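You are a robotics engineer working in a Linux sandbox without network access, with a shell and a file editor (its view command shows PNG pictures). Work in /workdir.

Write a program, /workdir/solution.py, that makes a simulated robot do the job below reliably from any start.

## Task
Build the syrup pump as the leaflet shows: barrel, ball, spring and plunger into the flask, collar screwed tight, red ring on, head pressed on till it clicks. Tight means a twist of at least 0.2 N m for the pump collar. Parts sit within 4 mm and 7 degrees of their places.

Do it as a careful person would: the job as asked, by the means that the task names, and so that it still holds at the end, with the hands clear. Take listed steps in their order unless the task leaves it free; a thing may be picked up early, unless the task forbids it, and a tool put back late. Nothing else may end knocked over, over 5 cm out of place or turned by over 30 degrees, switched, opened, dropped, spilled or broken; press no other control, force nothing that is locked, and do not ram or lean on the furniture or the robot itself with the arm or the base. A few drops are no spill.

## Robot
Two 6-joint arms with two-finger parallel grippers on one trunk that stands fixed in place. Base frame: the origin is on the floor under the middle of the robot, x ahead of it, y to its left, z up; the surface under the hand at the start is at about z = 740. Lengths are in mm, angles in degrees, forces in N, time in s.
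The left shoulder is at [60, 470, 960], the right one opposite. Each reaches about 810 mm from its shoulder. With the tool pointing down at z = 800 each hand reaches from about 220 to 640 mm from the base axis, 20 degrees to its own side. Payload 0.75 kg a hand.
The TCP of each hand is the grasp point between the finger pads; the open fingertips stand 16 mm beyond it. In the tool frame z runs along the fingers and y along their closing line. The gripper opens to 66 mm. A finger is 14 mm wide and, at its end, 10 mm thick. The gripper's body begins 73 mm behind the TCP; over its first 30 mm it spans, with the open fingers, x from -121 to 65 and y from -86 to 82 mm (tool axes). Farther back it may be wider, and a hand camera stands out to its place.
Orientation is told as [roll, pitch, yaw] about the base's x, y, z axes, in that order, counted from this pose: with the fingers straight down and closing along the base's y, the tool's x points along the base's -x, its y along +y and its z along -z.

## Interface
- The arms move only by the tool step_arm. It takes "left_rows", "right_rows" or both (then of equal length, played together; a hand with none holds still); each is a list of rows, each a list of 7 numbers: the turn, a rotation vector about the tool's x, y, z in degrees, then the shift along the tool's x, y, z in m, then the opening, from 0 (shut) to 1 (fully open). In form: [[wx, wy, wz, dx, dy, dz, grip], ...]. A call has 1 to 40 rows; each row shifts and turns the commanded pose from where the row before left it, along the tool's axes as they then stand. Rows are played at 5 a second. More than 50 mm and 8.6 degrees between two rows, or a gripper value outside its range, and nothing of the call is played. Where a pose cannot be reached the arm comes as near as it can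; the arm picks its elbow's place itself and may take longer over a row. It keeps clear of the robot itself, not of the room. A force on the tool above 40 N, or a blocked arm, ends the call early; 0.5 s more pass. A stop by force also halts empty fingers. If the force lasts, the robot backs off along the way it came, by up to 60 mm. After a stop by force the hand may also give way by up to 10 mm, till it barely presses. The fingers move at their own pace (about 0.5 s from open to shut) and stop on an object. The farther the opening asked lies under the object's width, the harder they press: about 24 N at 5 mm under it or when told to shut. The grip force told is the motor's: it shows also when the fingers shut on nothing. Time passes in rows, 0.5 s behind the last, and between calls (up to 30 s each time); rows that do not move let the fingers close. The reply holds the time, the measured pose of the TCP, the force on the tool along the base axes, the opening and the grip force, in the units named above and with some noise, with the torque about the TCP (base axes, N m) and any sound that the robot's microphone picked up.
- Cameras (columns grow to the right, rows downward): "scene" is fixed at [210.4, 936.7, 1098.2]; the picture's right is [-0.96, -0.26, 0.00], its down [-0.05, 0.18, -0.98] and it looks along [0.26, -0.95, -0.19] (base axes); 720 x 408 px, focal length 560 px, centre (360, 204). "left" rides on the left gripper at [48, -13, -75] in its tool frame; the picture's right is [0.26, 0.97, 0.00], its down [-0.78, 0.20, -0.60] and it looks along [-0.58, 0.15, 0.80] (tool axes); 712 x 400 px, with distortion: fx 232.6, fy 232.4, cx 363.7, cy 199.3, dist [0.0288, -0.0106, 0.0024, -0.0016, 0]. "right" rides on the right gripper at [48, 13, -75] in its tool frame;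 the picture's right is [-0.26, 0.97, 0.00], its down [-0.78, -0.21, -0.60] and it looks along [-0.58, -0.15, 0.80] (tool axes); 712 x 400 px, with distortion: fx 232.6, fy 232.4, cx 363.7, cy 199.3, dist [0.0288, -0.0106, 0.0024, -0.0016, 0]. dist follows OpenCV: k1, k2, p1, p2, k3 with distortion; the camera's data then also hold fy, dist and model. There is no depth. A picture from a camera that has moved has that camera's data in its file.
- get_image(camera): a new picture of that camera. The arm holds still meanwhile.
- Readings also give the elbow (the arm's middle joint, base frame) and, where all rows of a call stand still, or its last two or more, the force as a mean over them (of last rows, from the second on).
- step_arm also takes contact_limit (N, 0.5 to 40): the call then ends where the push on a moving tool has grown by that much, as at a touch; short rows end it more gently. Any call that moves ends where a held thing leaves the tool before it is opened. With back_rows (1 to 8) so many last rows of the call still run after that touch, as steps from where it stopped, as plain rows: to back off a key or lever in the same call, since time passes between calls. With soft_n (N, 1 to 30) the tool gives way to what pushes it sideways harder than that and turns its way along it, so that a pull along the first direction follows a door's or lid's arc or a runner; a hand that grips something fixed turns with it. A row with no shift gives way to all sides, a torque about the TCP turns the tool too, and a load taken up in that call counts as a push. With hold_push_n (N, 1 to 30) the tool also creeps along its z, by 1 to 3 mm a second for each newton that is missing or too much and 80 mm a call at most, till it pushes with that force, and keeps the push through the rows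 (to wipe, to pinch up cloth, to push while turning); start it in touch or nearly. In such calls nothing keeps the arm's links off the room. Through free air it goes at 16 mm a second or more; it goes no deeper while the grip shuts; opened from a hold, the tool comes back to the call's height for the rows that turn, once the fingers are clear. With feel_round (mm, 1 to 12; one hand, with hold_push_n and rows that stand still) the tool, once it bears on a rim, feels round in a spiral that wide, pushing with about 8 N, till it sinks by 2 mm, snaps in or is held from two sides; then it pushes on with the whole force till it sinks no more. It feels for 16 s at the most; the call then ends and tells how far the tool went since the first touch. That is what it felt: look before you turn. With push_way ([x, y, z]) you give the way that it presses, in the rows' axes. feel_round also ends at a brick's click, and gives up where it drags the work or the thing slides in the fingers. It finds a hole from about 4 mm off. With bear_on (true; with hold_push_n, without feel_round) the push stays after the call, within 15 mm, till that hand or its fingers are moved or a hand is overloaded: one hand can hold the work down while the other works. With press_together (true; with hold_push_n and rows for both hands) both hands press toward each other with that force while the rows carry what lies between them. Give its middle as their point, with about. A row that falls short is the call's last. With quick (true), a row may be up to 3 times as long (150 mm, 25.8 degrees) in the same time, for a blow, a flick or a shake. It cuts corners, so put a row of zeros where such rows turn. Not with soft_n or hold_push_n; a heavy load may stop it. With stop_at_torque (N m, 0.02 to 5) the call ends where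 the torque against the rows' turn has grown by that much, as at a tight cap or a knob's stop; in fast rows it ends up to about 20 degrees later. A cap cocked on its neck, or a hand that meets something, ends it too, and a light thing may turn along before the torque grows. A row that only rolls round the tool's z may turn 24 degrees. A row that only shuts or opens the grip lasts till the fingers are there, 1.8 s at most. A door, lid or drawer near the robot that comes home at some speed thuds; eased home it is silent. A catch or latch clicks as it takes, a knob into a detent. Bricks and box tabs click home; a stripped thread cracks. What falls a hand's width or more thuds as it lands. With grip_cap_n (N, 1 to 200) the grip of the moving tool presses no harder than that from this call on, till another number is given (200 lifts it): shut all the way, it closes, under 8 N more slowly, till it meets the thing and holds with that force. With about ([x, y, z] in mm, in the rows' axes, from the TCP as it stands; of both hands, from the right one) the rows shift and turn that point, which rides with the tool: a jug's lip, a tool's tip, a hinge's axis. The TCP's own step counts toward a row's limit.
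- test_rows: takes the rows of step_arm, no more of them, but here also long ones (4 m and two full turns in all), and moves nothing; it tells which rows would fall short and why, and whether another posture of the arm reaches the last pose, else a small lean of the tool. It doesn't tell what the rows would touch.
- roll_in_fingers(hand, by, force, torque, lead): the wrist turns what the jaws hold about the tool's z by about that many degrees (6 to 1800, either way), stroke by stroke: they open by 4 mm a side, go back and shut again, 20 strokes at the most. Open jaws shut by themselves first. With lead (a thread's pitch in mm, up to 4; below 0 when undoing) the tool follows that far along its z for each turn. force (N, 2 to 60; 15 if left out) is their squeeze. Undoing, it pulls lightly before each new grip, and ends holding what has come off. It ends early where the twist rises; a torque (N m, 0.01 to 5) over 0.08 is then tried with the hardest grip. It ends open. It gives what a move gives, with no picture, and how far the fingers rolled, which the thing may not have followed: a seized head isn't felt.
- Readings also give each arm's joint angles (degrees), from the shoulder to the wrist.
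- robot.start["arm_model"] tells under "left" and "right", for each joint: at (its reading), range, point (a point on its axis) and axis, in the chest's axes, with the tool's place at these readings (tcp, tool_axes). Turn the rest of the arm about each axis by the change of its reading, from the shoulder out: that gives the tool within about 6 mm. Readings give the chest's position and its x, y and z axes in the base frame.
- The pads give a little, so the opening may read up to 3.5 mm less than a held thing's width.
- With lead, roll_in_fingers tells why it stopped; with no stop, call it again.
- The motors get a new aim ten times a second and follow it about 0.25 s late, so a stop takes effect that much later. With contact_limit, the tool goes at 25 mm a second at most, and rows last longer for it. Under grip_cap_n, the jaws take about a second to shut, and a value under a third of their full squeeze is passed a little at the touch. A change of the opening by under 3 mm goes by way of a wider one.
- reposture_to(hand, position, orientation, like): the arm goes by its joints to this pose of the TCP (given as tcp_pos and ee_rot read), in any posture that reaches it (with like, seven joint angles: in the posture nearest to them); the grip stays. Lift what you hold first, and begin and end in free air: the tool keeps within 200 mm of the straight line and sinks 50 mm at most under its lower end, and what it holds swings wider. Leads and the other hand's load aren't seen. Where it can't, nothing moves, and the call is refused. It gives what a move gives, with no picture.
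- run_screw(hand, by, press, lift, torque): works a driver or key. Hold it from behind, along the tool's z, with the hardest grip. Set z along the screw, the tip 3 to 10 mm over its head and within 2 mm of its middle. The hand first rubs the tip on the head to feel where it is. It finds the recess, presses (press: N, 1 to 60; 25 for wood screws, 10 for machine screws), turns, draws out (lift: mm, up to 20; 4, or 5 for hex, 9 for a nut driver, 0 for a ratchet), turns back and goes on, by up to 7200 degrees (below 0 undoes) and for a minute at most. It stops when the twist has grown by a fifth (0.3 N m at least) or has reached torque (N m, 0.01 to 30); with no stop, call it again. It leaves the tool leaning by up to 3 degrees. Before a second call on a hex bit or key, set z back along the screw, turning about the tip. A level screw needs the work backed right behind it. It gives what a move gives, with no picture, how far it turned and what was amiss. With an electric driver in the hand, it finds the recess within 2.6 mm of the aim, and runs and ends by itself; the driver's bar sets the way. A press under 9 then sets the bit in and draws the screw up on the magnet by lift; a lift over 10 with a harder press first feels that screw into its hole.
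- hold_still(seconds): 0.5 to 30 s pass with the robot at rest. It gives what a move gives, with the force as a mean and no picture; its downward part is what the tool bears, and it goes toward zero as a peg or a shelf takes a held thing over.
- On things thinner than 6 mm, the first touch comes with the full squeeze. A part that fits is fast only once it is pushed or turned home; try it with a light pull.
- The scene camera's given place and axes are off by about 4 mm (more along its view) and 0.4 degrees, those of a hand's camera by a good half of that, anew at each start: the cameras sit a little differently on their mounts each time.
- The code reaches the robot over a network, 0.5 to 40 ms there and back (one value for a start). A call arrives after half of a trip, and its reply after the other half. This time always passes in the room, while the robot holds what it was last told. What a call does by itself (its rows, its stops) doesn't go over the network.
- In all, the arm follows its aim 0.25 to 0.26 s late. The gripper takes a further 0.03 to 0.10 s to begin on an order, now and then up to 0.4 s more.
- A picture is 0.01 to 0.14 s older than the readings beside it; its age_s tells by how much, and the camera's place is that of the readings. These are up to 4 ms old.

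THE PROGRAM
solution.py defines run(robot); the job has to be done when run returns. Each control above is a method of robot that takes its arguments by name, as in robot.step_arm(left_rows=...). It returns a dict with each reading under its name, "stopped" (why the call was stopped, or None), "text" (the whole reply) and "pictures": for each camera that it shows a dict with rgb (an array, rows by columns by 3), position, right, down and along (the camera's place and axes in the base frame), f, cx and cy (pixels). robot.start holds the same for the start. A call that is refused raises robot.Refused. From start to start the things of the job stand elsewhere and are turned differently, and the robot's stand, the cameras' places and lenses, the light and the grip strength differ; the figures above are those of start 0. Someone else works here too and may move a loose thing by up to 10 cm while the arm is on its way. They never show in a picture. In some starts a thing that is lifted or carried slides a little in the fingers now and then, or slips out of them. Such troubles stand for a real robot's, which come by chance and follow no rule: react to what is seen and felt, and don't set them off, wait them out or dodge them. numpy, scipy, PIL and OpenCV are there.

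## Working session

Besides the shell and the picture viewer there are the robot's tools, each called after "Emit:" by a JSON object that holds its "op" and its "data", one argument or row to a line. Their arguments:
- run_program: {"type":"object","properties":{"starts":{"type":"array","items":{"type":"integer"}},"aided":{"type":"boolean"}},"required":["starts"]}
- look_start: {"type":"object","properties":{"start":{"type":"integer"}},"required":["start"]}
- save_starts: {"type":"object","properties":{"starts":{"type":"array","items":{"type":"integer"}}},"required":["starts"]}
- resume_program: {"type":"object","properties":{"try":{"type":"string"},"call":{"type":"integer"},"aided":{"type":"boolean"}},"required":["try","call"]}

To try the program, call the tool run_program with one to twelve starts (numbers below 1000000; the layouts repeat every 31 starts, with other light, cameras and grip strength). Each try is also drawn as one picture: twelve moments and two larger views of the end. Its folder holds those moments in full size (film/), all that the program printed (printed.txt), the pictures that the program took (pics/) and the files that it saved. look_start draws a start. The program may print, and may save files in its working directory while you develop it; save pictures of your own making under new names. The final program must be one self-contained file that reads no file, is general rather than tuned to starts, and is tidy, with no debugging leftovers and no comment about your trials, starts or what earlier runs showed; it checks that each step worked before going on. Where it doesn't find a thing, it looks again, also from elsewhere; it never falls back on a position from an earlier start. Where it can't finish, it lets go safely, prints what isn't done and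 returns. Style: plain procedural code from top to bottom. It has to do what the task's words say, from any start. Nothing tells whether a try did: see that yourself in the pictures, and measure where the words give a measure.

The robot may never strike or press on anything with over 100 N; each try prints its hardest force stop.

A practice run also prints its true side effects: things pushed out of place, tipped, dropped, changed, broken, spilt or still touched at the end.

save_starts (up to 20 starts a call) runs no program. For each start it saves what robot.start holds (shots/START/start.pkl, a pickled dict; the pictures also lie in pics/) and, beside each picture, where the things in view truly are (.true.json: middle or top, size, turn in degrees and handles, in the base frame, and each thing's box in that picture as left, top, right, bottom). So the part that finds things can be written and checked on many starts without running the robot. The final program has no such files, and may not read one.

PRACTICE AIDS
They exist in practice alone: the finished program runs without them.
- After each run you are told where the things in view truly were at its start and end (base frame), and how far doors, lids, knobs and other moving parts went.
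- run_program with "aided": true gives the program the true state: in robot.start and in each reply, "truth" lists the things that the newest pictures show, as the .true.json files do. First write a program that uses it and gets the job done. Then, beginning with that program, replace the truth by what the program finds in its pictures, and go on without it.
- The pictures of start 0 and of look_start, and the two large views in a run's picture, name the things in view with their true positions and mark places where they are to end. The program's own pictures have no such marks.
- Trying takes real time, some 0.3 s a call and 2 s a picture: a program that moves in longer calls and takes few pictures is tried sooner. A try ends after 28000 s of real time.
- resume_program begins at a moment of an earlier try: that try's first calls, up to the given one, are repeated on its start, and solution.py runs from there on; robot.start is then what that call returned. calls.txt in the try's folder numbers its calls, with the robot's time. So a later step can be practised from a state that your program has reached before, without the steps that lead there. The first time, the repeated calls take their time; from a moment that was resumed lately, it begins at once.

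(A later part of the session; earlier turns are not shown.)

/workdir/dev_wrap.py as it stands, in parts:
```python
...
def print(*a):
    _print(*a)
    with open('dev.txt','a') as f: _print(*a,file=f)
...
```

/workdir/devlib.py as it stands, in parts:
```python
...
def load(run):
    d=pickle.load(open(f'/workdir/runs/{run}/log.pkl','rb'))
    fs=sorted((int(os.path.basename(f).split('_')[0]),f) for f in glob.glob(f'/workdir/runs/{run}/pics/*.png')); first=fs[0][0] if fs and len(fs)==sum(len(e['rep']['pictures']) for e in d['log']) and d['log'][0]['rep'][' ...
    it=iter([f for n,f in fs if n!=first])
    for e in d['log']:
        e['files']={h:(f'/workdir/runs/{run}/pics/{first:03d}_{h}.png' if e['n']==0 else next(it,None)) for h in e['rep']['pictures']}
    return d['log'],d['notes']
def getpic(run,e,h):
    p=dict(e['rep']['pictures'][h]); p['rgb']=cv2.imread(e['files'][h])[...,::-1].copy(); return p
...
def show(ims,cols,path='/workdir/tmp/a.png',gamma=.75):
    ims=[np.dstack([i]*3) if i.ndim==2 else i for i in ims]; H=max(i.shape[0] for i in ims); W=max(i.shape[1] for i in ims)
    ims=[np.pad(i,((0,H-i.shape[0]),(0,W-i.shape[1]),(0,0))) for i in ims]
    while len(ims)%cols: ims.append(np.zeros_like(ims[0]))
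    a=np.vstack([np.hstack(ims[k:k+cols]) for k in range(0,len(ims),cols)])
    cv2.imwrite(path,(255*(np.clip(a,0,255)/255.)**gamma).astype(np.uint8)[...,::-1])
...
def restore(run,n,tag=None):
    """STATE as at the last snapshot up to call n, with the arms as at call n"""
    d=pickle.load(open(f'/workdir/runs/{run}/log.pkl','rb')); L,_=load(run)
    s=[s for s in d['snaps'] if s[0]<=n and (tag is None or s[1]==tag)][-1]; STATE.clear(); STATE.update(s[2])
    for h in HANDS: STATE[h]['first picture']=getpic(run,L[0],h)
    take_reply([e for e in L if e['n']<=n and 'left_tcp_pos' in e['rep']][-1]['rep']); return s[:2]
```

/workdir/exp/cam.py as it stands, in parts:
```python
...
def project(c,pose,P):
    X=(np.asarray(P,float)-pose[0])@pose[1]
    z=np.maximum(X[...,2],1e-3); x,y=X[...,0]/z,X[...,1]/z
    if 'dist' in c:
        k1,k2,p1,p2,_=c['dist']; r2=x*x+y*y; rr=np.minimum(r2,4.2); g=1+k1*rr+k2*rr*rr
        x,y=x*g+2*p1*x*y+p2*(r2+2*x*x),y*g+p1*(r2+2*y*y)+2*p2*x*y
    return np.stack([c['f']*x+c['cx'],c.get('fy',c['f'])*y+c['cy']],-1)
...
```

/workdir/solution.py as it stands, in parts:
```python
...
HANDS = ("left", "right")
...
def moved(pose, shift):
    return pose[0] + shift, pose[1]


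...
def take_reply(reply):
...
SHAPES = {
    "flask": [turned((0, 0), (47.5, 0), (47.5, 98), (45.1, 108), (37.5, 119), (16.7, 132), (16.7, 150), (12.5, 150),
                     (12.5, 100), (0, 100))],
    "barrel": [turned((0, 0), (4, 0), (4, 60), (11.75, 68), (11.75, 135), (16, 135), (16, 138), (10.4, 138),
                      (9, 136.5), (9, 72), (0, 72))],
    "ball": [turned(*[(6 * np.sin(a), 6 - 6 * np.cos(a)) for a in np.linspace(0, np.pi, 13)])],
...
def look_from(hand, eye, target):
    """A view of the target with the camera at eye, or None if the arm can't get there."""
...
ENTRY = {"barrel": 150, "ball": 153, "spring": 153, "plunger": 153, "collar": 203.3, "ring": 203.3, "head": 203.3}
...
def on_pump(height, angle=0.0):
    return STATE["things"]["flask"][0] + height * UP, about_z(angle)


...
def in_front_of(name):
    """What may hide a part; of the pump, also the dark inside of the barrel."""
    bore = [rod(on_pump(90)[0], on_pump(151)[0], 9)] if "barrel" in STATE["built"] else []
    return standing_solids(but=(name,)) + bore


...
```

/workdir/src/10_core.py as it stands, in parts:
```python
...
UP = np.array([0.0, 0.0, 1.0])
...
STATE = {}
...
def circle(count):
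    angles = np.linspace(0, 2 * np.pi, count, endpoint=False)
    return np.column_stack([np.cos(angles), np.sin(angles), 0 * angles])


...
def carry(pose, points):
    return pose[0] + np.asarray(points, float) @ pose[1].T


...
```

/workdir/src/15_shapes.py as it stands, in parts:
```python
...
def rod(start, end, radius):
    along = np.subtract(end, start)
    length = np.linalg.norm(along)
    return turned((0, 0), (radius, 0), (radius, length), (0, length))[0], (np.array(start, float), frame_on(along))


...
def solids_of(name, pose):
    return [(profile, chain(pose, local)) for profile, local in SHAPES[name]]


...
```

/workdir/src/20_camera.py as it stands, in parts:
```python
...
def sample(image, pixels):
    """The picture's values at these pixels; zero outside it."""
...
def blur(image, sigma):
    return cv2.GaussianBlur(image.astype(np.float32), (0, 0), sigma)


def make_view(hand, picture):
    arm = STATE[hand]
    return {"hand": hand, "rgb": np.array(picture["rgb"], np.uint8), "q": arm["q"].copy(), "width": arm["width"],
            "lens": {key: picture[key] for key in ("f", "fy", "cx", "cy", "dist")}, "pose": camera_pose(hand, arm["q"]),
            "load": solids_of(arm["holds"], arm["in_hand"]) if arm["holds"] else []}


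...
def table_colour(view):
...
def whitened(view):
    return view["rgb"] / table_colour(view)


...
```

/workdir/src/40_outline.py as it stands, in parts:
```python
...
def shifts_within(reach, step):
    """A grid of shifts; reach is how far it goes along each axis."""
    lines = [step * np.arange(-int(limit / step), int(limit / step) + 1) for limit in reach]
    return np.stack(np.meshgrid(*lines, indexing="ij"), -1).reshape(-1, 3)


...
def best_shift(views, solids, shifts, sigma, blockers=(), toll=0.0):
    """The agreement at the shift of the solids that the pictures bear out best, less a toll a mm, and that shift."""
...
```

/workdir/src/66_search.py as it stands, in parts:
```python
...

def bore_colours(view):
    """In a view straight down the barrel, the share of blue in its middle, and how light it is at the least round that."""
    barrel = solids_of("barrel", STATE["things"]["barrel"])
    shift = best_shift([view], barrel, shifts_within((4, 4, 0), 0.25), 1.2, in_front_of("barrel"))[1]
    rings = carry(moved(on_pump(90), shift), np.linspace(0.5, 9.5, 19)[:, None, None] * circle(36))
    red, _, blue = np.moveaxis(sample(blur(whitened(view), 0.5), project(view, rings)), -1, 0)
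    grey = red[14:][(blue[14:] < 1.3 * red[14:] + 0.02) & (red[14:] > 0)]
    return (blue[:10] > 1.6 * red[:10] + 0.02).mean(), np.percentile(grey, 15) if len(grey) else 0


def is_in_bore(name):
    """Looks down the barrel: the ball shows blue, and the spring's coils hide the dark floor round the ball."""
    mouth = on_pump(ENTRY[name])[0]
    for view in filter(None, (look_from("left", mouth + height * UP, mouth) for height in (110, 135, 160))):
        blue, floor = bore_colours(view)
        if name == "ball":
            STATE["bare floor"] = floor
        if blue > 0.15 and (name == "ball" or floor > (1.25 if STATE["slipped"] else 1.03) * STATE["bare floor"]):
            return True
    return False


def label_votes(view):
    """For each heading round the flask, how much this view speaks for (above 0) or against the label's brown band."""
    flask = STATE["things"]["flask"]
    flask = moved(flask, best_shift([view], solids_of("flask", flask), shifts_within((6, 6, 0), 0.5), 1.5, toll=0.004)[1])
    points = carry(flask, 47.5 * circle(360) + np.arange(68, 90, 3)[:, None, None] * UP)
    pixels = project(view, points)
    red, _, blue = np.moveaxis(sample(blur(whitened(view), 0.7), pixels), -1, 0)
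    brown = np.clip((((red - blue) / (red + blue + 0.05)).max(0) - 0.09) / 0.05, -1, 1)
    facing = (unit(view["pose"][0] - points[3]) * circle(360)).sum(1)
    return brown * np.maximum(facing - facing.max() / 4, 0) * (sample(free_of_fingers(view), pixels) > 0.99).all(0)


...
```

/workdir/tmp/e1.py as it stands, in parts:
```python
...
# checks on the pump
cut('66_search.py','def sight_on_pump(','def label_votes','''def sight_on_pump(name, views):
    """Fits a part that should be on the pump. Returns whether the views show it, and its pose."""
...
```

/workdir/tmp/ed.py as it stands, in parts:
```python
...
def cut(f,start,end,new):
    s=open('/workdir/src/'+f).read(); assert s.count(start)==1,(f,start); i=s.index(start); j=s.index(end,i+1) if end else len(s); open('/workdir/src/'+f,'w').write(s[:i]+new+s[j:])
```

View /workdir/tmp/a.png

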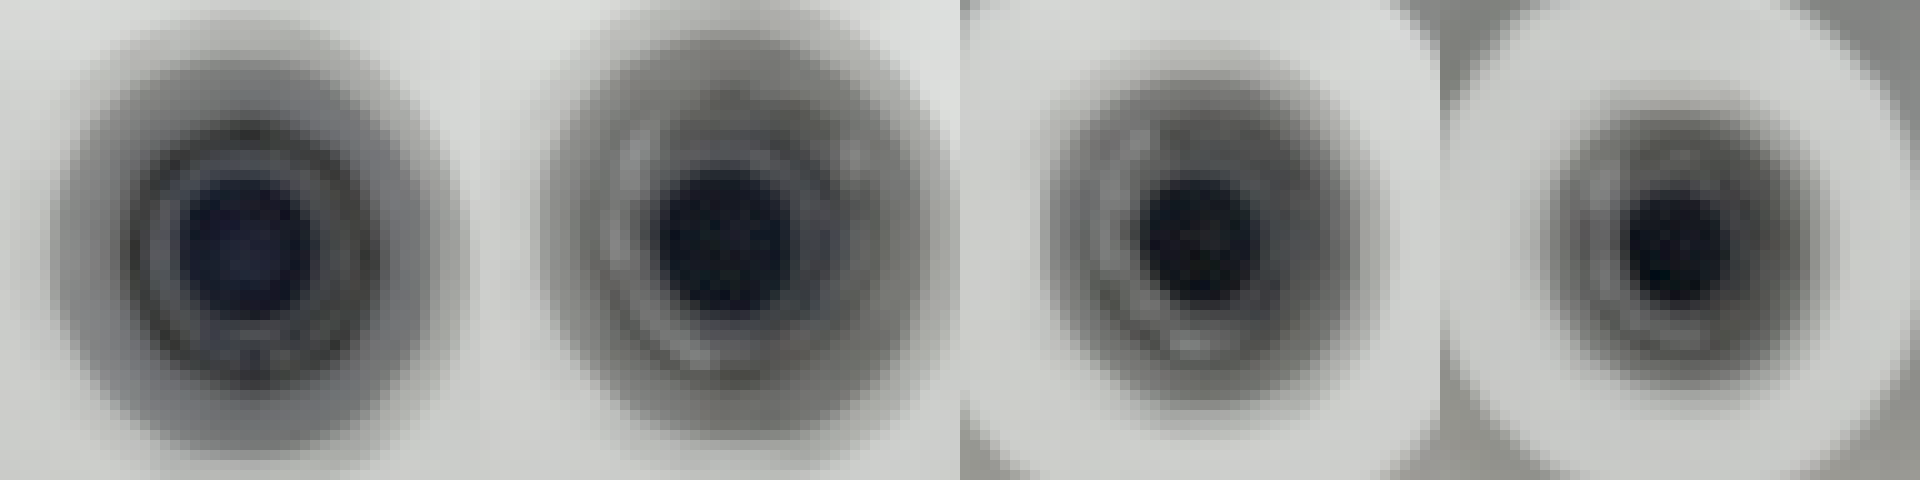

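```bash
cd /workdir; grep -h "bore \[\|in bore" runs/03[0-5]_*/dev.txt | awk '{$1="";$2="";print}' | paste - - | sed 's/<true.*low/low/' | sort -k5 | awk '{print}' | grep -v "in bore ball" | head -80; grep -l "in bore .* False" runs/*/dev.txt
```

```text
  bore [0.55 0.2 ]	  in bore spring True low 99.0 tilt 0 relyaw -169>
  bore [0.86 0.2 ]	  in bore spring True low 99.0 tilt 0 relyaw -9>
  bore [0.67 0.2 ]	  in bore spring True low 99.0 tilt 0 relyaw 166>
  bore [0.91 0.2 ]	  in bore spring True low 99.0 tilt 0 relyaw 72>
  bore [0.33 0.2 ]	  in bore spring True low 99.0 tilt 0 relyaw 90>
  bore [0.82 0.2 ]	  in bore spring True low 99.0 tilt 180 relyaw 82>
  bore [0.09 0.19]	  bore [0.2 0.21]
  bore [0. 0.28]	  in bore spring False low 144.0 tilt 70 relyaw 158>
  bore [0.84 0.19]	  in bore spring True low 99.0 tilt 0 relyaw -100>
  bore [0.16 0.18]	  in bore spring True low 99.0 tilt 0 relyaw -106>
  bore [0.96 0.25]	  in bore spring True low 99.0 tilt 0 relyaw -114>
  bore [0.91 0.22]	  in bore spring True low 99.0 tilt 0 relyaw -119>
  bore [0.39 0.14]	  in bore spring True low 99.0 tilt 0 relyaw -11>
  bore [0.65 0.18]	  in bore spring True low 99.0 tilt 0 relyaw -11>
  bore [0.6 0.18]	  in bore spring True low 99.0 tilt 0 relyaw -123>
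  bore [0.6 0.23]	  in bore spring True low 99.0 tilt 0 relyaw -123>
  bore [0.8 0.18]	  in bore spring True low 99.0 tilt 0 relyaw -125>
  bore [0.64 0.22]	  in bore spring True low 99.0 tilt 0 relyaw -129>
  bore [0.89 0.22]	  in bore spring True low 99.0 tilt 0 relyaw -130>
  bore [0.82 0.19]	  in bore spring True low 99.0 tilt 0 relyaw -137>
  bore [0.92 0.22]	  in bore spring True low 99.0 tilt 0 relyaw -15>
  bore [0.68 0.22]	  in bore spring True low 99.0 tilt 0 relyaw -166>
  bore [0.88 0.24]	  in bore spring True low 99.0 tilt 0 relyaw -168>
  bore [0.69 0.22]	  in bore spring True low 99.0 tilt 0 relyaw -169>
  bore [0.95 0.23]	  in bore spring True low 99.0 tilt 0 relyaw -172>
  bore [0.81 0.19]	  in bore spring True low 99.0 tilt 0 relyaw -173>
  bore [0.22 0.19]	  in bore spring True low 99.0 tilt 0 relyaw -174>
  bore [0.79 0.16]	  in bore spring True low 99.0 tilt 0 relyaw -176>
  bore [0.77 0.19]	  in bore spring True low 99.0 tilt 0 relyaw -29>
  bore [0.65 0.28]	  in bore spring True low 99.0 tilt 0 relyaw -36>
  bore [0.91 0.17]	  in bore spring True low 99.0 tilt 0 relyaw -56>
  bore [0.42 0.23]	  in bore spring True low 99.0 tilt 0 relyaw -66>
  bore [0.92 0.21]	  in bore spring True low 99.0 tilt 0 relyaw -69>
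  bore [0.96 0.22]	  in bore spring True low 99.0 tilt 0 relyaw -71>
  bore [0.35 0.16]	  in bore spring True low 99.0 tilt 0 relyaw -72>
  bore [0.38 0.22]	  in bore spring True low 99.0 tilt 0 relyaw -76>
  bore [0.85 0.26]	  in bore spring True low 99.0 tilt 0 relyaw 138>
  bore [0.61 0.21]	  in bore spring True low 99.0 tilt 0 relyaw 151>
  bore [0.82 0.23]	  in bore spring True low 99.0 tilt 0 relyaw 152>
  bore [0.87 0.21]	  in bore spring True low 99.0 tilt 0 relyaw 18>
  bore [0.37 0.18]	  in bore spring True low 99.0 tilt 0 relyaw 74>
  bore [0.39 0.18]	  in bore spring True low 99.0 tilt 0 relyaw 80>
  bore [0.9 0.22]	  in bore spring True low 99.0 tilt 180 relyaw -118>
  bore [0.6 0.17]	  in bore spring True low 99.0 tilt 180 relyaw -27>
  bore [0.94 0.22]	  in bore spring True low 99.0 tilt 180 relyaw 138>
  in bore spring True low 99.0 tilt 0 relyaw -12>	  bore [0.98 0.13]
  in bore spring True low 99.0 tilt 0 relyaw -174>	  bore [0.89 0.1 ]
  in bore spring True low 99.0 tilt 0 relyaw 11>	  bore [0.96 0.12]
runs/029_start62/dev.txt
runs/029_start89/dev.txt
runs/032_start89/dev.txt
```

```bash
cd /workdir; ls tmp/*.py exp | tr '\n' ' '; cat tmp/bore*.py 2>/dev/null | head -60
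```

```text
tmp/calls.py tmp/cover.py tmp/crops.py tmp/d0.py tmp/d1.py tmp/d2.py tmp/d3.py tmp/d4.py tmp/d5.py tmp/e.py tmp/e1.py tmp/ed.py tmp/f1.py tmp/f2.py tmp/f3.py tmp/f4.py tmp/f5.py tmp/f6.py tmp/f7.py tmp/fing.py tmp/fing2.py tmp/fing3.py tmp/fit1.py tmp/fit2.py tmp/fit3.py tmp/fit4.py tmp/fric.py tmp/fs.py tmp/gone.py tmp/gone2.py tmp/gone3.py tmp/hand.py tmp/hist.py tmp/l23.py tmp/lab.py tmp/lab2.py tmp/lab3.py tmp/lag.py tmp/lag2.py tmp/lag3.py tmp/lag4.py tmp/lay.py tmp/leaf.py tmp/lk.py tmp/mem.py tmp/multi.py tmp/near.py tmp/notes.py tmp/odd.py tmp/offs.py tmp/pick.py tmp/plan.py tmp/plan_survey.py tmp/pp.py tmp/prof.py tmp/r92.py tmp/r92b.py tmp/rep.py tmp/sl.py tmp/sp.py tmp/sp2.py tmp/sp3.py tmp/sp4.py tmp/stand.py tmp/t.py tmp/t1.py tmp/t2.py tmp/t3.py tmp/top.py tmp/tops.py tmp/undef.py tmp/why.py tmp/z.py tmp/zstat.py  exp: base.py cam.py e1.py e10.py e11.py e12.py e2.py e20.py e3.py e4.py e5.py e6.py e7.py e8.py e9.py kin.py lib.py survey.py 
```

```bash
cd /workdir; cat > tmp/bore.py <<'E'
import sys; sys.path.insert(0,'/workdir')
from devlib import *
out=[]
for path in sorted(glob.glob('/workdir/runs/0[23]*/log.pkl')):
    run=path.split('/')[-2]
    try:
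        L,N=load(run)
    except Exception as e: continue
    for tag,n,pose,solids in N:
        if not tag.startswith('bore'): continue
        try:
            restore(run,n)
        except Exception as e: print(run,'norestore'); continue
        e=[e for e in L if e['n']==n][0]
        STATE['left']['holds']=None
        v=make_view('left',getpic(run,e,'left')); v['pose']=pose
        c=solids[0][1][0]
        barrel=solids
        shift=best_shift([v],barrel,shifts_within((4,4,0),0.25),1.2,[s for s in solids_of('flask',(c-15*UP,np.eye(3)))]+[rod(c+75*UP,c+136*UP,9)])[1]
        rings=carry((c+75*UP+shift,np.eye(3)),np.linspace(0.5,12.5,25)[:,None,None]*circle(36))
        col=sample(blur(whitened(v),0.5),project(v,rings))
        t=[t for ee in L if ee['n']<=n+3 for t in ee['rep'].get('truth') or [] if t['name'].endswith(tag.split()[1])]
        u=project(v,c+75*UP+shift)
        crop=cv2.getRectSubPix(whitened(v).astype(np.float32),(48,48),tuple(map(float,u)))
        out.append(dict(run=run,n=n,tag=tag,col=col,white=table_colour(v),h=pose[0][2]-c[2]-138,z=t[-1]['centre'][2] if t else 0,crop=crop))
pickle.dump(out,open('/workdir/tmp/bore.pkl','wb')); print(len(out))
E
time ./py tmp/bore.py 2>&1 | tail -5
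```

```text
029_start89 norestore
029_start89 norestore
029_start91 norestore
029_start91 norestore
96
real	0m19.638s
user	0m18.614s
sys	0m0.884s
```

```bash
cd /workdir; cat > tmp/bore2.py <<'E'
import sys; sys.path.insert(0,'/workdir')
from devlib import *
D=pickle.load(open('/workdir/tmp/bore.pkl','rb'))
ims=[]
for d in D:
    c=d['col']; w=(np.arange(9)+1.)[:,None]*np.ones((9,36))
    m=(c[:9]*w[...,None]).sum((0,1))/w.sum()
    red,blue=c[:19,:,0],c[:19,:,2]
    grey=red[14:][(blue[14:]<1.3*red[14:]+.02)&(red[14:]>0)]
    print(d['run'],d['tag'][5:].ljust(6),'h%.0f'%d['h'],'z',d['z'],'white %.0f'%d['white'][1],(m*100).round(1),'b/r %.2f'%(m[2]/m[0]),'b-r %.3f'%(m[2]-m[0]),'share %.2f'%(blue[:10]>1.6*red[:10]+.02).mean(),'floor %.3f'%np.percentile(grey,15), 'prof',(100*np.median(c[8:22,:,1],1)).round().astype(int))
    im=cv2.resize(d['crop'].clip(0,1)**.6*255,(144,144),interpolation=cv2.INTER_CUBIC); cv2.putText(im,d['run'][-3:]+d['tag'][4:7],(0,10),0,.4,(255,0,0),1); ims.append(im)
show(ims,12,gamma=1)
E
./py tmp/bore2.py
```

```text
032_start62 ball   h136 z 832.0 white 142 [ 4.5  6.1 12.2] b/r 2.72 b-r 0.077 share 0.88 floor 0.135 prof [ 6 10 13 14 17 19 17 16 17 21 27 34 38 40]
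032_start62 spring h136 z 854.0 white 147 [ 4.   5.2 10.5] b/r 2.64 b-r 0.065 share 0.86 floor 0.202 prof [ 9 14 19 21 23 24 23 23 24 26 30 33 35 38]
032_start65 ball   h135 z 832.0 white 162 [ 5.5  9.1 19.6] b/r 3.56 b-r 0.141 share 0.95 floor 0.144 prof [ 8 10 12 17 21 22 24 26 26 27 31 36 40 41]
032_start65 spring h135 z 854.0 white 149 [ 4.   6.4 15.4] b/r 3.87 b-r 0.114 share 0.91 floor 0.222 prof [ 8  9 13 15 18 22 26 30 36 38 36 34 34 35]
032_start68 ball   h109 z 832.0 white 144 [3.  4.  8.1] b/r 2.67 b-r 0.050 share 0.77 floor 0.129 prof [ 4  8 14 17 16 18 19 15 16 20 26 31 35 37]
032_start68 spring h107 z 854.0 white 144 [3.1 3.7 7.1] b/r 2.25 b-r 0.039 share 0.38 floor 0.216 prof [ 7 11 16 18 21 23 23 24 24 26 29 31 34 36]
032_start70 ball   h135 z 832.0 white 161 [ 5.   7.6 16.1] b/r 3.25 b-r 0.111 share 0.93 floor 0.139 prof [ 9 11 13 14 16 17 18 18 20 24 30 34 38 40]
032_start70 spring h135 z 854.0 white 163 [ 4.9  7.1 14.1] b/r 2.85 b-r 0.091 share 0.82 floor 0.191 prof [10 14 18 21 25 28 29 27 25 24 27 31 34 36]
032_start71 ball   h111 z 832.0 white 149 [ 3.8  4.9 10. ] b/r 2.64 b-r 0.062 share 0.84 floor 0.151 prof [ 7 11 13 15 19 18 17 15 17 21 27 32 35 37]
032_start71 spring h110 z 854.0 white 159 [4.2 5.  8.7] b/r 2.08 b-r 0.045 share 0.64 floor 0.220 prof [ 8 12 16 19 23 26 26 26 25 26 28 32 35 36]
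032_start77 ball   h110 z 832.0 white 144 [ 3.6  5.8 13.3] b/r 3.66 b-r 0.097 share 0.96 floor 0.148 prof [ 7 11 14 16 19 21 19 17 18 24 32 38 40 42]
032_start77 spring h110 z 854.0 white 147 [ 3.7  5.8 13.1] b/r 3.53 b-r 0.094 share 0.95 floor 0.228 prof [ 7 12 19 21 25 25 28 30 35 33 30 33 37 38]
032_start78 ball   h110 z 832.0 white 177 [3.4 4.4 8.9] b/r 2.64 b-r 0.056 share 0.83 floor 0.121 prof [ 5 10 14 16 17 17 15 13 14 17 24 31 35 38]
032_start78 spring h110 z 854.0 white 178 [3.6 4.4 8.2] b/r 2.28 b-r 0.046 share 0.61 floor 0.210 prof [ 7 11 18 23 24 23 24 26 26 26 25 29 33 36]
032_start81 ball   h135 z 832.0 white 179 [3.6 4.7 8.8] b/r 2.46 b-r 0.052 share 0.84 floor 0.119 prof [ 5  8 12 16 17 17 15 13 14 19 27 34 36 37]
032_start81 spring h135 z 854.0 white 157 [2.3 2.9 5. ] b/r 2.13 b-r 0.026 share 0.09 floor 0.190 prof [ 4  7 12 16 19 21 21 21 24 27 30 33 34 35]
032_start81 spring h162 z 854.0 white 168 [2.7 3.5 5.7] b/r 2.09 b-r 0.030 share 0.20 floor 0.205 prof [ 5  8 13 18 21 24 24 23 23 25 29 34 35 38]
032_start82 ball   h110 z 832.0 white 151 [ 3.4  5.8 14.2] b/r 4.15 b-r 0.108 share 0.96 floor 0.116 prof [ 5  9 12 16 19 18 16 15 16 20 28 34 38 40]
032_start82 spring h110 z 854.0 white 148 [ 3.1  4.8 11.5] b/r 3.68 b-r 0.084 share 0.86 floor 0.237 prof [ 5  9 13 16 20 25 27 28 30 36 39 38 36 37]
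032_start85 ball   h110 z 832.0 white 165 [2.8 4.2 9.3] b/r 3.38 b-r 0.066 share 0.89 floor 0.104 prof [ 6  9 13 13 15 16 15 13 17 25 30 34 36 37]
032_start85 spring h110 z 854.0 white 154 [2.1 2.9 6.2] b/r 3.03 b-r 0.042 share 0.63 floor 0.198 prof [ 4  8 14 17 20 23 23 22 25 31 30 32 34 35]
032_start89 ball   h135 z 832.0 white 154 [ 5.3  9.6 21.2] b/r 3.98 b-r 0.159 share 0.98 floor 0.126 prof [ 8 11 15 17 17 18 17 19 21 29 37 39 41 43]
032_start89 spring h136 z 899.0 white 165 [44.6 45.4 48.3] b/r 1.08 b-r 0.037 share 0.03 floor 0.243 prof [40 40 40 42 39 38 38 37 34 35 38 41 43 43]
032_start89 spring h160 z 899.0 white 155 [51.4 52.  54.7] b/r 1.06 b-r 0.033 share 0.00 floor 0.285 prof [52 50 44 35 35 34 36 36 39 42 49 53 50 47]
032_start92 ball   h110 z 832.0 white 174 [3.2 4.3 8.6] b/r 2.74 b-r 0.055 share 0.81 floor 0.116 prof [ 4  8 12 15 18 18 15 12 12 17 23 29 33 34]
032_start92 spring h110 z 854.0 white 171 [3.8 4.7 9.1] b/r 2.42 b-r 0.054 share 0.68 floor 0.219 prof [ 5  8 12 15 19 22 23 25 27 31 32 32 31 32]
033_start100 ball   h135 z 832.0 white 155 [3.4 4.6 9.4] b/r 2.74 b-r 0.060 share 0.86 floor 0.122 prof [ 6  9 14 16 16 16 15 15 17 20 28 33 35 38]
033_start100 spring h135 z 854.0 white 155 [2.6 3.4 6.4] b/r 2.41 b-r 0.037 share 0.60 floor 0.170 prof [ 5  9 15 18 19 19 19 20 22 25 28 32 34 36]
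033_start103 ball   h111 z 832.0 white 136 [ 4.   6.9 16.2] b/r 4.02 b-r 0.122 share 0.95 floor 0.101 prof [ 6  9 11 12 14 18 18 16 17 19 27 33 36 39]
033_start103 spring h109 z 854.0 white 150 [ 4.3  7.2 15.9] b/r 3.70 b-r 0.116 share 0.90 floor 0.218 prof [ 7 10 13 13 18 21 24 29 39 48 49 42 35 36]
033_start107 ball   h110 z 832.0 white 167 [ 5.7  9.2 19.2] b/r 3.38 b-r 0.135 share 0.95 floor 0.152 prof [ 9 13 16 19 19 19 19 20 21 26 31 35 38 39]
033_start107 spring h110 z 854.0 white 171 [ 5.4  8.5 17.4] b/r 3.25 b-r 0.121 share 0.92 floor 0.215 prof [ 9 13 18 23 27 29 30 31 31 34 28 31 34 37]
033_start110 ball   h111 z 832.0 white 174 [ 5.7  9.1 19.4] b/r 3.40 b-r 0.137 share 0.96 floor 0.136 prof [ 8 11 15 18 18 19 17 17 18 24 30 35 37 38]
033_start110 spring h111 z 854.0 white 155 [ 4.5  7.5 17.3] b/r 3.86 b-r 0.129 share 0.92 floor 0.224 prof [ 7 10 14 17 21 23 25 29 37 42 40 35 35 35]
033_start114 ball   h134 z 832.0 white 178 [ 4.2  6.1 12.1] b/r 2.87 b-r 0.079 share 0.86 floor 0.137 prof [ 7 10 13 16 18 18 16 17 21 25 27 33 36 37]
033_start114 spring h135 z 854.0 white 177 [3.4 4.8 9.6] b/r 2.84 b-r 0.062 share 0.77 floor 0.186 prof [ 6 10 14 17 20 22 22 25 26 26 30 32 34 34]
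033_start115 ball   h135 z 832.0 white 144 [ 4.7  7.1 15.3] b/r 3.23 b-r 0.106 share 0.91 floor 0.131 prof [ 7 10 12 14 17 18 17 16 18 23 30 37 38 40]
033_start115 spring h135 z 854.0 white 158 [ 4.7  6.9 14.6] b/r 3.10 b-r 0.099 share 0.87 floor 0.210 prof [ 8 11 13 15 20 24 32 34 29 26 30 34 35 37]
033_start119 ball   h136 z 832.0 white 136 [3.  4.  8.1] b/r 2.67 b-r 0.051 share 0.80 floor 0.125 prof [ 5  8 11 14 17 16 14 13 16 20 27 33 36 38]
033_start119 spring h136 z 854.0 white 137 [2.7 3.3 5.6] b/r 2.12 b-r 0.030 share 0.35 floor 0.165 prof [ 6 10 13 15 18 19 20 18 18 22 26 29 31 33]
033_start121 ball   h135 z 832.0 white 136 [2.4 3.8 7.5] b/r 3.11 b-r 0.051 share 0.87 floor 0.111 prof [ 4  7 11 13 15 17 17 18 20 23 29 34 38 40]
033_start121 spring h134 z 854.0 white 141 [2.4 3.2 5.4] b/r 2.29 b-r 0.030 share 0.37 floor 0.184 prof [ 6  9 13 16 20 22 27 27 24 28 32 34 36 38]
033_start71 ball   h110 z 832.0 white 153 [3.5 4.5 9.4] b/r 2.71 b-r 0.059 share 0.85 floor 0.144 prof [ 6 10 14 16 17 19 17 15 17 21 27 32 36 38]
033_start71 spring h110 z 854.0 white 148 [3.8 4.7 9.1] b/r 2.37 b-r 0.052 share 0.60 floor 0.233 prof [ 8 12 17 21 23 24 25 26 26 29 32 34 35 36]
033_start89 ball   h136 z 832.0 white 151 [ 4.8  9.  20.8] b/r 4.31 b-r 0.159 share 1.00 floor 0.148 prof [ 7 10 13 17 20 19 22 23 23 25 33 38 39 41]
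033_start89 spring h135 z 854.0 white 169 [ 4.8  7.9 17.8] b/r 3.69 b-r 0.129 share 0.94 floor 0.215 prof [ 6 10 13 18 22 24 25 27 33 33 32 33 35 36]
033_start97 ball   h110 z 832.0 white 144 [ 3.1  5.8 13.9] b/r 4.48 b-r 0.108 share 0.89 floor 0.106 prof [ 5  9 12 16 18 19 18 14 12 18 25 32 36 37]
033_start97 spring h110 z 854.0 white 136 [ 2.6  4.9 11.9] b/r 4.61 b-r 0.093 share 0.82 floor 0.198 prof [ 6  9 12 15 17 20 23 37 56 44 32 33 33 35]
034_start124 ball   h135 z 832.0 white 153 [ 5.2  6.4 11.3] b/r 2.19 b-r 0.062 share 0.83 floor 0.114 prof [ 6 10 12 13 15 17 16 14 13 19 27 33 35 38]
034_start124 spring h136 z 854.0 white 161 [4.8 5.6 8.5] b/r 1.77 b-r 0.037 share 0.39 floor 0.140 prof [ 7 11 13 16 19 22 21 20 20 20 23 29 34 37]
034_start125 ball   h134 z 832.0 white 164 [1.9 3.5 8.1] b/r 4.23 b-r 0.062 share 0.96 floor 0.100 prof [ 3  6 10 14 15 15 15 13 14 19 26 34 37 39]
034_start125 spring h135 z 854.0 white 179 [1.7 2.8 7.1] b/r 4.09 b-r 0.053 share 0.91 floor 0.200 prof [ 4  7 12 18 20 21 22 24 24 27 30 34 38 40]
034_start126 ball   h134 z 832.0 white 150 [ 5.1  8.5 18.8] b/r 3.65 b-r 0.136 share 0.96 floor 0.149 prof [ 8 12 17 20 23 26 27 26 25 30 38 43 45 47]
034_start126 spring h135 z 854.0 white 142 [ 4.5  7.  15.5] b/r 3.42 b-r 0.109 share 0.91 floor 0.174 prof [ 8 13 19 23 27 29 34 33 26 26 28 38 42 43]
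034_start127 ball   h110 z 832.0 white 182 [ 5.4  9.3 20.8] b/r 3.85 b-r 0.154 share 0.97 floor 0.139 prof [ 8 11 15 16 19 22 18 16 18 22 31 39 42 43]
034_start127 spring h110 z 854.0 white 174 [ 4.8  8.6 19.4] b/r 4.07 b-r 0.147 share 0.96 floor 0.250 prof [ 7 11 16 20 24 29 32 31 34 40 43 45 42 40]
034_start129 ball   h110 z 832.0 white 124 [2.7 4.  8.8] b/r 3.25 b-r 0.061 share 0.89 floor 0.114 prof [ 5  8 10 13 17 17 15 12 13 21 32 40 44 46]
034_start129 spring h109 z 854.0 white 122 [2.  2.8 6. ] b/r 2.94 b-r 0.040 share 0.60 floor 0.182 prof [ 4  9 15 18 22 28 32 34 31 30 31 35 40 41]
034_start130 ball   h135 z 832.0 white 177 [ 4.8  5.9 10.4] b/r 2.18 b-r 0.057 share 0.77 floor 0.150 prof [ 7 11 14 16 17 18 16 15 16 21 29 36 40 43]
034_start130 spring h133 z 854.0 white 185 [4.5 5.1 8.5] b/r 1.88 b-r 0.040 share 0.42 floor 0.233 prof [ 9 12 16 20 22 24 23 25 25 29 31 35 36 38]
034_start132 ball   h111 z 832.0 white 180 [ 5.5  8.4 17.4] b/r 3.14 b-r 0.119 share 0.89 floor 0.154 prof [ 9 11 13 16 19 19 18 18 19 23 28 33 36 37]
034_start132 spring h110 z 854.0 white 168 [ 4.6  7.2 16.4] b/r 3.56 b-r 0.118 share 0.89 floor 0.221 prof [ 8 11 16 20 25 30 33 31 29 26 28 33 36 37]
034_start133 ball   h135 z 832.0 white 166 [ 3.7  5.4 11.2] b/r 3.01 b-r 0.074 share 0.92 floor 0.121 prof [ 6 10 14 15 15 16 16 14 15 20 28 34 38 39]
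034_start133 spring h135 z 854.0 white 165 [3.  4.1 8.3] b/r 2.74 b-r 0.053 share 0.80 floor 0.183 prof [ 6 10 16 20 21 23 22 22 22 24 29 33 35 37]
034_start135 ball   h135 z 832.0 white 158 [ 5.3  7.4 14.2] b/r 2.69 b-r 0.089 share 0.91 floor 0.158 prof [ 7 12 18 19 23 24 21 18 19 24 33 41 45 47]
034_start135 spring h135 z 854.0 white 161 [ 5.   6.4 11.7] b/r 2.34 b-r 0.067 share 0.82 floor 0.234 prof [ 7 11 18 21 23 26 28 30 34 35 36 41 41 43]
034_start136 ball   h110 z 832.0 white 173 [3.1 4.  7.7] b/r 2.50 b-r 0.046 share 0.82 floor 0.119 prof [ 4  8 12 13 16 16 15 13 14 18 24 30 34 36]
034_start136 spring h109 z 854.0 white 172 [3.5 4.  6.3] b/r 1.81 b-r 0.028 share 0.16 floor 0.183 prof [ 4  8 13 16 19 21 22 21 22 22 23 29 32 33]
034_start137 ball   h135 z 832.0 white 169 [ 4.9  7.7 16.5] b/r 3.36 b-r 0.116 share 0.91 floor 0.137 prof [ 8 10 12 14 18 19 18 16 18 23 29 35 38 39]
034_start137 spring h135 z 854.0 white 166 [ 4.6  6.6 13.7] b/r 2.99 b-r 0.091 share 0.84 floor 0.188 prof [ 8 11 16 20 23 25 27 27 28 32 37 35 36 37]
034_start139 ball   h136 z 832.0 white 154 [ 3.8  6.  13. ] b/r 3.38 b-r 0.091 share 0.90 floor 0.126 prof [ 7 10 13 16 19 18 16 15 17 23 30 36 39 40]
034_start139 spring h135 z 854.0 white 142 [3.1 4.3 9.8] b/r 3.21 b-r 0.067 share 0.79 floor 0.163 prof [ 6  9 13 15 18 22 25 30 32 32 32 34 36 37]
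035_start121 ball   h135 z 832.0 white 145 [ 4.3  6.9 15.2] b/r 3.55 b-r 0.109 share 0.93 floor 0.135 prof [ 7  9 11 14 17 18 17 16 18 25 33 39 40 42]
035_start121 spring h135 z 854.0 white 161 [ 3.7  5.7 11.9] b/r 3.21 b-r 0.082 share 0.85 floor 0.261 prof [ 8 10 12 14 18 23 29 35 40 41 41 40 39 41]
035_start140 ball   h135 z 832.0 white 167 [ 4.3  5.9 11.1] b/r 2.60 b-r 0.068 share 0.86 floor 0.125 prof [ 7 10 12 15 17 18 16 15 16 20 29 35 39 40]
035_start140 spring h134 z 854.0 white 156 [4.  4.7 8.4] b/r 2.12 b-r 0.044 share 0.55 floor 0.195 prof [ 6 10 13 17 19 21 22 24 25 29 33 35 36 37]
035_start142 ball   h109 z 832.0 white 165 [ 7.6 12.3 25.6] b/r 3.37 b-r 0.180 share 0.94 floor 0.135 prof [ 9 12 16 18 18 19 20 21 23 29 33 37 39 39]
035_start142 spring h110 z 854.0 white 161 [ 6.9 11.3 23.7] b/r 3.42 b-r 0.168 share 0.88 floor 0.245 prof [ 9 12 18 24 28 32 32 31 32 38 38 36 35 36]
035_start143 ball   h111 z 832.0 white 148 [3.  4.1 8.2] b/r 2.69 b-r 0.052 share 0.82 floor 0.125 prof [ 6  9 11 15 15 15 15 14 16 20 27 33 37 38]
035_start143 spring h110 z 854.0 white 168 [3.3 4.  6.6] b/r 2.03 b-r 0.034 share 0.33 floor 0.199 prof [ 6  9 13 16 18 20 22 23 24 26 29 33 36 37]
035_start144 ball   h134 z 832.0 white 163 [ 4.7  6.2 12.9] b/r 2.76 b-r 0.082 share 0.86 floor 0.154 prof [ 5 10 16 20 17 18 20 21 22 30 36 40 41 42]
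035_start144 spring h135 z 854.0 white 155 [3.8 4.8 9.6] b/r 2.54 b-r 0.058 share 0.67 floor 0.198 prof [ 6 10 16 20 24 25 24 23 25 28 33 36 37 37]
035_start147 ball   h134 z 832.0 white 155 [3.2 4.5 9.8] b/r 3.08 b-r 0.066 share 0.87 floor 0.110 prof [ 5  9 10 13 17 16 14 12 15 22 30 35 38 40]
035_start147 spring h135 z 854.0 white 151 [3.4 4.4 7.8] b/r 2.26 b-r 0.043 share 0.39 floor 0.182 prof [ 6 10 12 15 18 21 24 25 32 35 31 33 35 36]
035_start148 ball   h134 z 832.0 white 176 [ 5.6  7.2 13. ] b/r 2.32 b-r 0.074 share 0.78 floor 0.181 prof [ 9 12 15 18 19 19 22 25 27 31 34 38 41 44]
035_start148 spring h135 z 854.0 white 177 [ 5.   6.2 11. ] b/r 2.20 b-r 0.060 share 0.65 floor 0.277 prof [ 8 11 14 17 21 25 29 33 38 39 39 39 40 41]
035_start149 ball   h110 z 832.0 white 168 [ 4.2  5.7 11.7] b/r 2.75 b-r 0.074 share 0.87 floor 0.123 prof [ 6  9 13 15 17 19 19 16 16 20 25 30 32 35]
035_start149 spring h110 z 854.0 white 172 [ 4.5  5.9 10.8] b/r 2.39 b-r 0.063 share 0.81 floor 0.191 prof [ 7 10 14 18 21 22 25 29 32 29 28 28 30 31]
035_start153 ball   h110 z 832.0 white 175 [ 4.2  7.6 17.2] b/r 4.14 b-r 0.130 share 0.99 floor 0.135 prof [ 6  9 15 18 22 21 22 24 25 28 32 36 39 41]
035_start153 spring h110 z 854.0 white 153 [ 3.4  6.4 15.5] b/r 4.59 b-r 0.121 share 0.96 floor 0.217 prof [ 4  7 13 18 23 27 29 30 33 37 38 35 37 38]
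035_start154 ball   h136 z 832.0 white 159 [ 4.5  5.8 11. ] b/r 2.47 b-r 0.065 share 0.82 floor 0.148 prof [ 7 10 13 15 16 17 16 17 19 24 29 34 37 41]
035_start154 spring h135 z 854.0 white 166 [4.2 5.2 8.9] b/r 2.13 b-r 0.047 share 0.69 floor 0.215 prof [ 7 10 14 17 19 21 23 25 27 29 32 34 35 37]
035_start155 ball   h136 z 832.0 white 166 [ 4.4  6.  11.4] b/r 2.60 b-r 0.070 share 0.87 floor 0.148 prof [ 7 11 14 16 18 19 18 16 17 21 28 35 39 40]
035_start155 spring h135 z 854.0 white 149 [3.5 4.4 8.1] b/r 2.34 b-r 0.047 share 0.65 floor 0.180 prof [ 7 11 15 18 19 20 20 20 21 24 30 33 35 36]
035_start92 ball   h110 z 832.0 white 173 [3.2 4.  7.4] b/r 2.30 b-r 0.042 share 0.72 floor 0.121 prof [ 5  8 11 14 17 18 16 12 12 16 23 29 33 35]
035_start92 spring h111 z 854.0 white 154 [2.7 3.2 5.5] b/r 2.01 b-r 0.028 share 0.22 floor 0.192 prof [ 4  8 12 14 17 20 21 21 23 24 27 29 31 32]
```

View /workdir/tmp/a.png

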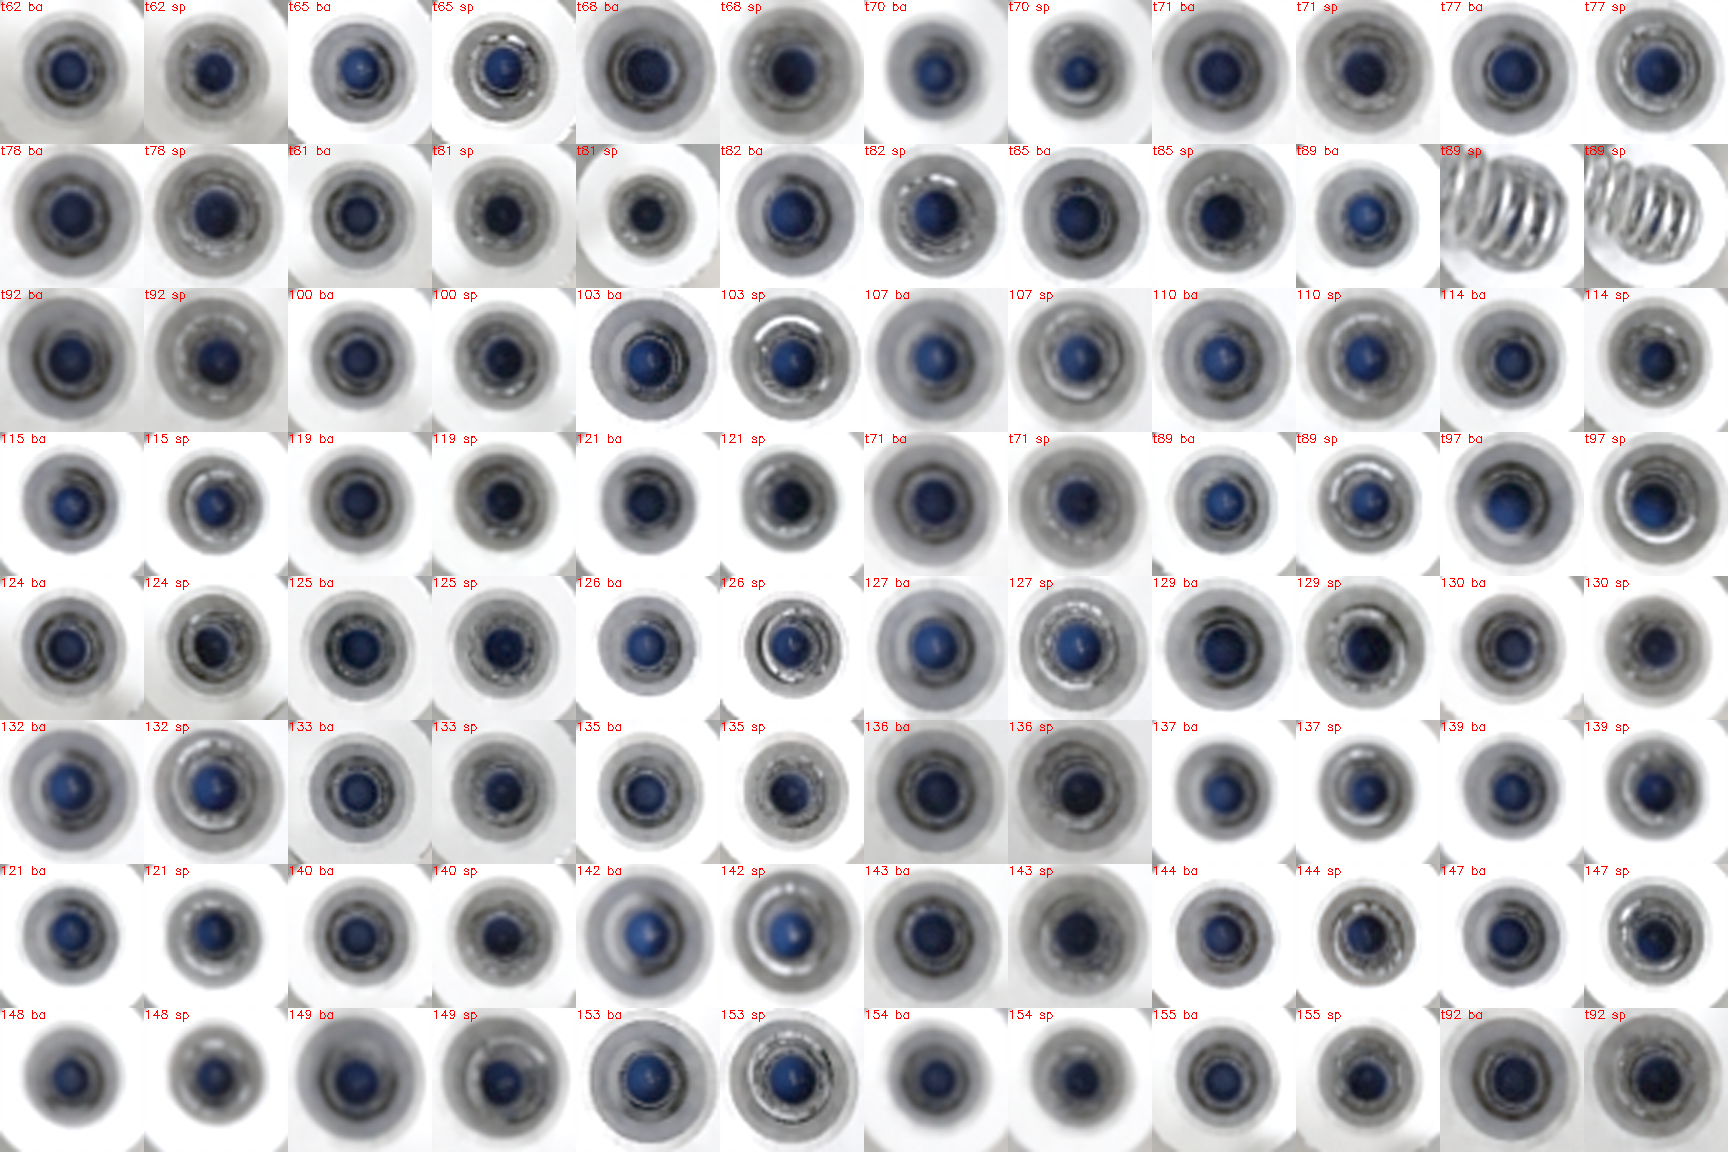

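```bash
cd /workdir; cat tmp/ed.py; grep -l "_resume" tmp/*.py exp/*.py | head; cat $(grep -l "_resume" tmp/*.py exp/*.py | head -1) | head -30; for s in 92 143 142 148; do grep -n "== add ball" runs/035_start$s/dev.txt; done
```

```text
def sub(f,a,b):
    s=open('/workdir/src/'+f).read(); assert s.count(a)==1,(f,s.count(a),a); open('/workdir/src/'+f,'w').write(s.replace(a,b))
def cut(f,start,end,new):
    s=open('/workdir/src/'+f).read(); assert s.count(start)==1,(f,start); i=s.index(start); j=s.index(end,i+1) if end else len(s); open('/workdir/src/'+f,'w').write(s[:i]+new+s[j:])
exp/e10.py
exp/e11.py
exp/e12.py
exp/e4.py
exp/e5.py
exp/e6.py
exp/e7.py
exp/e8.py
exp/e9.py
exp/lib.py
SOFT=np.array([.6,.25,.25,1,1,2])
def x_row(h,t=''):
    r=STATE['reply']; a=STATE[h]
    print(t,'lag',a['q']-a['command'],'T',r[h+'_torque'][2],'F',r[h+'_ft_force'],'p',tool_pose(h)[0],*x_t('collar')[1:],*x_t('flask')[1:],x_text())
def run(robot):
    x_resume(robot,'s13e'); h='left'; a=STATE[h]
    top=carry(STATE['things']['barrel'],(0,0,138)); C=STATE['things']['collar']=(top+[-.7,.35,-9.2],np.eye(3)); lose_command(h); renew_command(h)
    az0=bearing(top-shoulder(h)); z=23
    def bear(q,F):
        sag,drag=sag_and_drag(h,q); tau=-F*joint_levers(h,q,(0,0,10))[2]*.0573
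        return q-sag+SOFT*tau+drag*np.sign(tau)*[0,1,1,0,0,0]*min(F/4,1)
    def roll(to,**o):
        c=a['command']; n=int(abs(to-c[5])/8)+1
        return play(h,[np.r_[c[:5],c[5]+(to-c[5])*(k+1)/n] for k in range(n)],**o)
    for stroke in range(3):
        tool=(C[0]+[0,0,z-2.4*stroke],x_axes(az0+150,0)); q=joints_for(h,*tool)
        move_joints(h,joints_for(h,*moved(tool,8*UP))); move_straight(h,tool,2); x_row(h,'open'); set_grip(h,0); x_row(h,'shut'); q=a['q'].copy()
        for F in((5,10,15) if stroke!=1 else (8,)): play(h,[bear(q,F)]*2); x_row(h,'F%d'%F)
        for to in (range(50,-151,-100) if stroke<2 else [100,60,30,*range(10,-120,-10)]):
            roll(to); x_row(h,str(to))
            if abs(wrap(truth('flask')['yaw']-98))>40 or STATE['reply']['left_torque'][2]>.6: break
        play(h,[bear(a['q'],0)]*2); set_grip(h,60); x_row(h,'let go')
    x_save('s13f')
22:[107 188s] == add ball
23:[111 193s] == add ball
15:[87 153s] == add ball
28:[157 274s] == add ball
```

```bash
cd /workdir/tmp; cat > e.py <<'E'
from ed import *
cut('66_search.py','def bore_colours','def label_votes','''def bore_colours(view):
    """In a view straight down the barrel, whether its middle is blue, and how light it is at the least round that."""
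    barrel = solids_of("barrel", STATE["things"]["barrel"])
    shift = best_shift([view], barrel, shifts_within((4, 4, 0), 0.25), 1.2, in_front_of("barrel"))[1]
    rings = carry(moved(on_pump(90), shift), np.linspace(0.5, 9.5, 19)[:, None, None] * circle(36))
    red, _, blue = np.moveaxis(sample(blur(whitened(view), 0.5), project(view, rings)), -1, 0)
    grey = red[14:][(blue[14:] < 1.3 * red[14:] + 0.02) & (red[14:] > 0)]
    return blue[3:9].mean() > 1.3 * red[3:9].mean() + 0.005, np.percentile(grey, 15) if len(grey) else 0


def is_in_bore(name):
    """Looks down the barrel: the ball shows blue, and the spring's coils hide the dark floor round the ball."""
    mouth = on_pump(ENTRY[name])[0]
    for view in filter(None, (look_from("left", mouth + height * UP, mouth) for height in (110, 135, 160))):
        blue, floor = bore_colours(view)
        if name == "ball":
            STATE["bare floor"] = floor
        if blue and (name == "ball" or floor > (1.25 if STATE["slipped"] else 1.03) * STATE["bare floor"]):
            return True
    return False


''')
E
python3 e.py; cd ..; cat > exp/bare.py <<'E'

def _resume(robot):
    import glob
    here=robot.start['left_tcp_pos']
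    for path in glob.glob('/workdir/runs/035_*/log.pkl'):
        d=_pickle.load(open(path,'rb'))
        s=[s for s in d['snaps'] if s[1]=='add ball'][0]
        e=[e for e in d['log'] if e['n']<=s[0] and 'left_tcp_pos' in e['rep']][-1]
        if np.linalg.norm(np.subtract(e['rep']['left_tcp_pos'],here))<1.5: break
    else: raise SystemExit('no snapshot')
    print(path)
    STATE.clear(); STATE.update(s[2]); STATE['robot']=robot
    take_reply(robot.get_image(camera='left'))
    for h in HANDS: STATE[h]['first picture']=robot.get_image(camera=h)['pictures'][h]
    mouth=on_pump(153)[0]; STATE['unchecked']=['none']; STATE['things']['none']=on_pump(0); SHAPES['none']=SHAPES['ball']
    for height in (110,135,160):
        view=look_from('left',mouth+height*UP,mouth)
        if view:
            print(height,bore_colours(view))
            barrel = solids_of("barrel", STATE["things"]["barrel"])
            shift = best_shift([view], barrel, shifts_within((4, 4, 0), 0.25), 1.2, in_front_of("barrel"))[1]
            rings = carry(moved(on_pump(90), shift), np.linspace(0.5, 9.5, 19)[:, None, None] * circle(36))
            print(100*sample(blur(whitened(view), 0.5), project(view, rings))[3:9].mean((0,1)))
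E
cat src/*.py dev_wrap.py exp/bare.py > solution.py; python3 -m py_compile solution.py; grep -c . runs/035_start92/calls.txt; sed -n 100,110p runs/035_start92/calls.txt
```

```text
556
100 181.4 s step_arm
101 183.6 s step_arm
102 184.7 s step_arm
103 185.6 s reposture_to
104 186.9 s step_arm
105 186.9 s get_image
106 188.4 s step_arm
107 188.4 s get_image
108 190.2 s step_arm
109 197.0 s step_arm
110 197.0 s get_image
```

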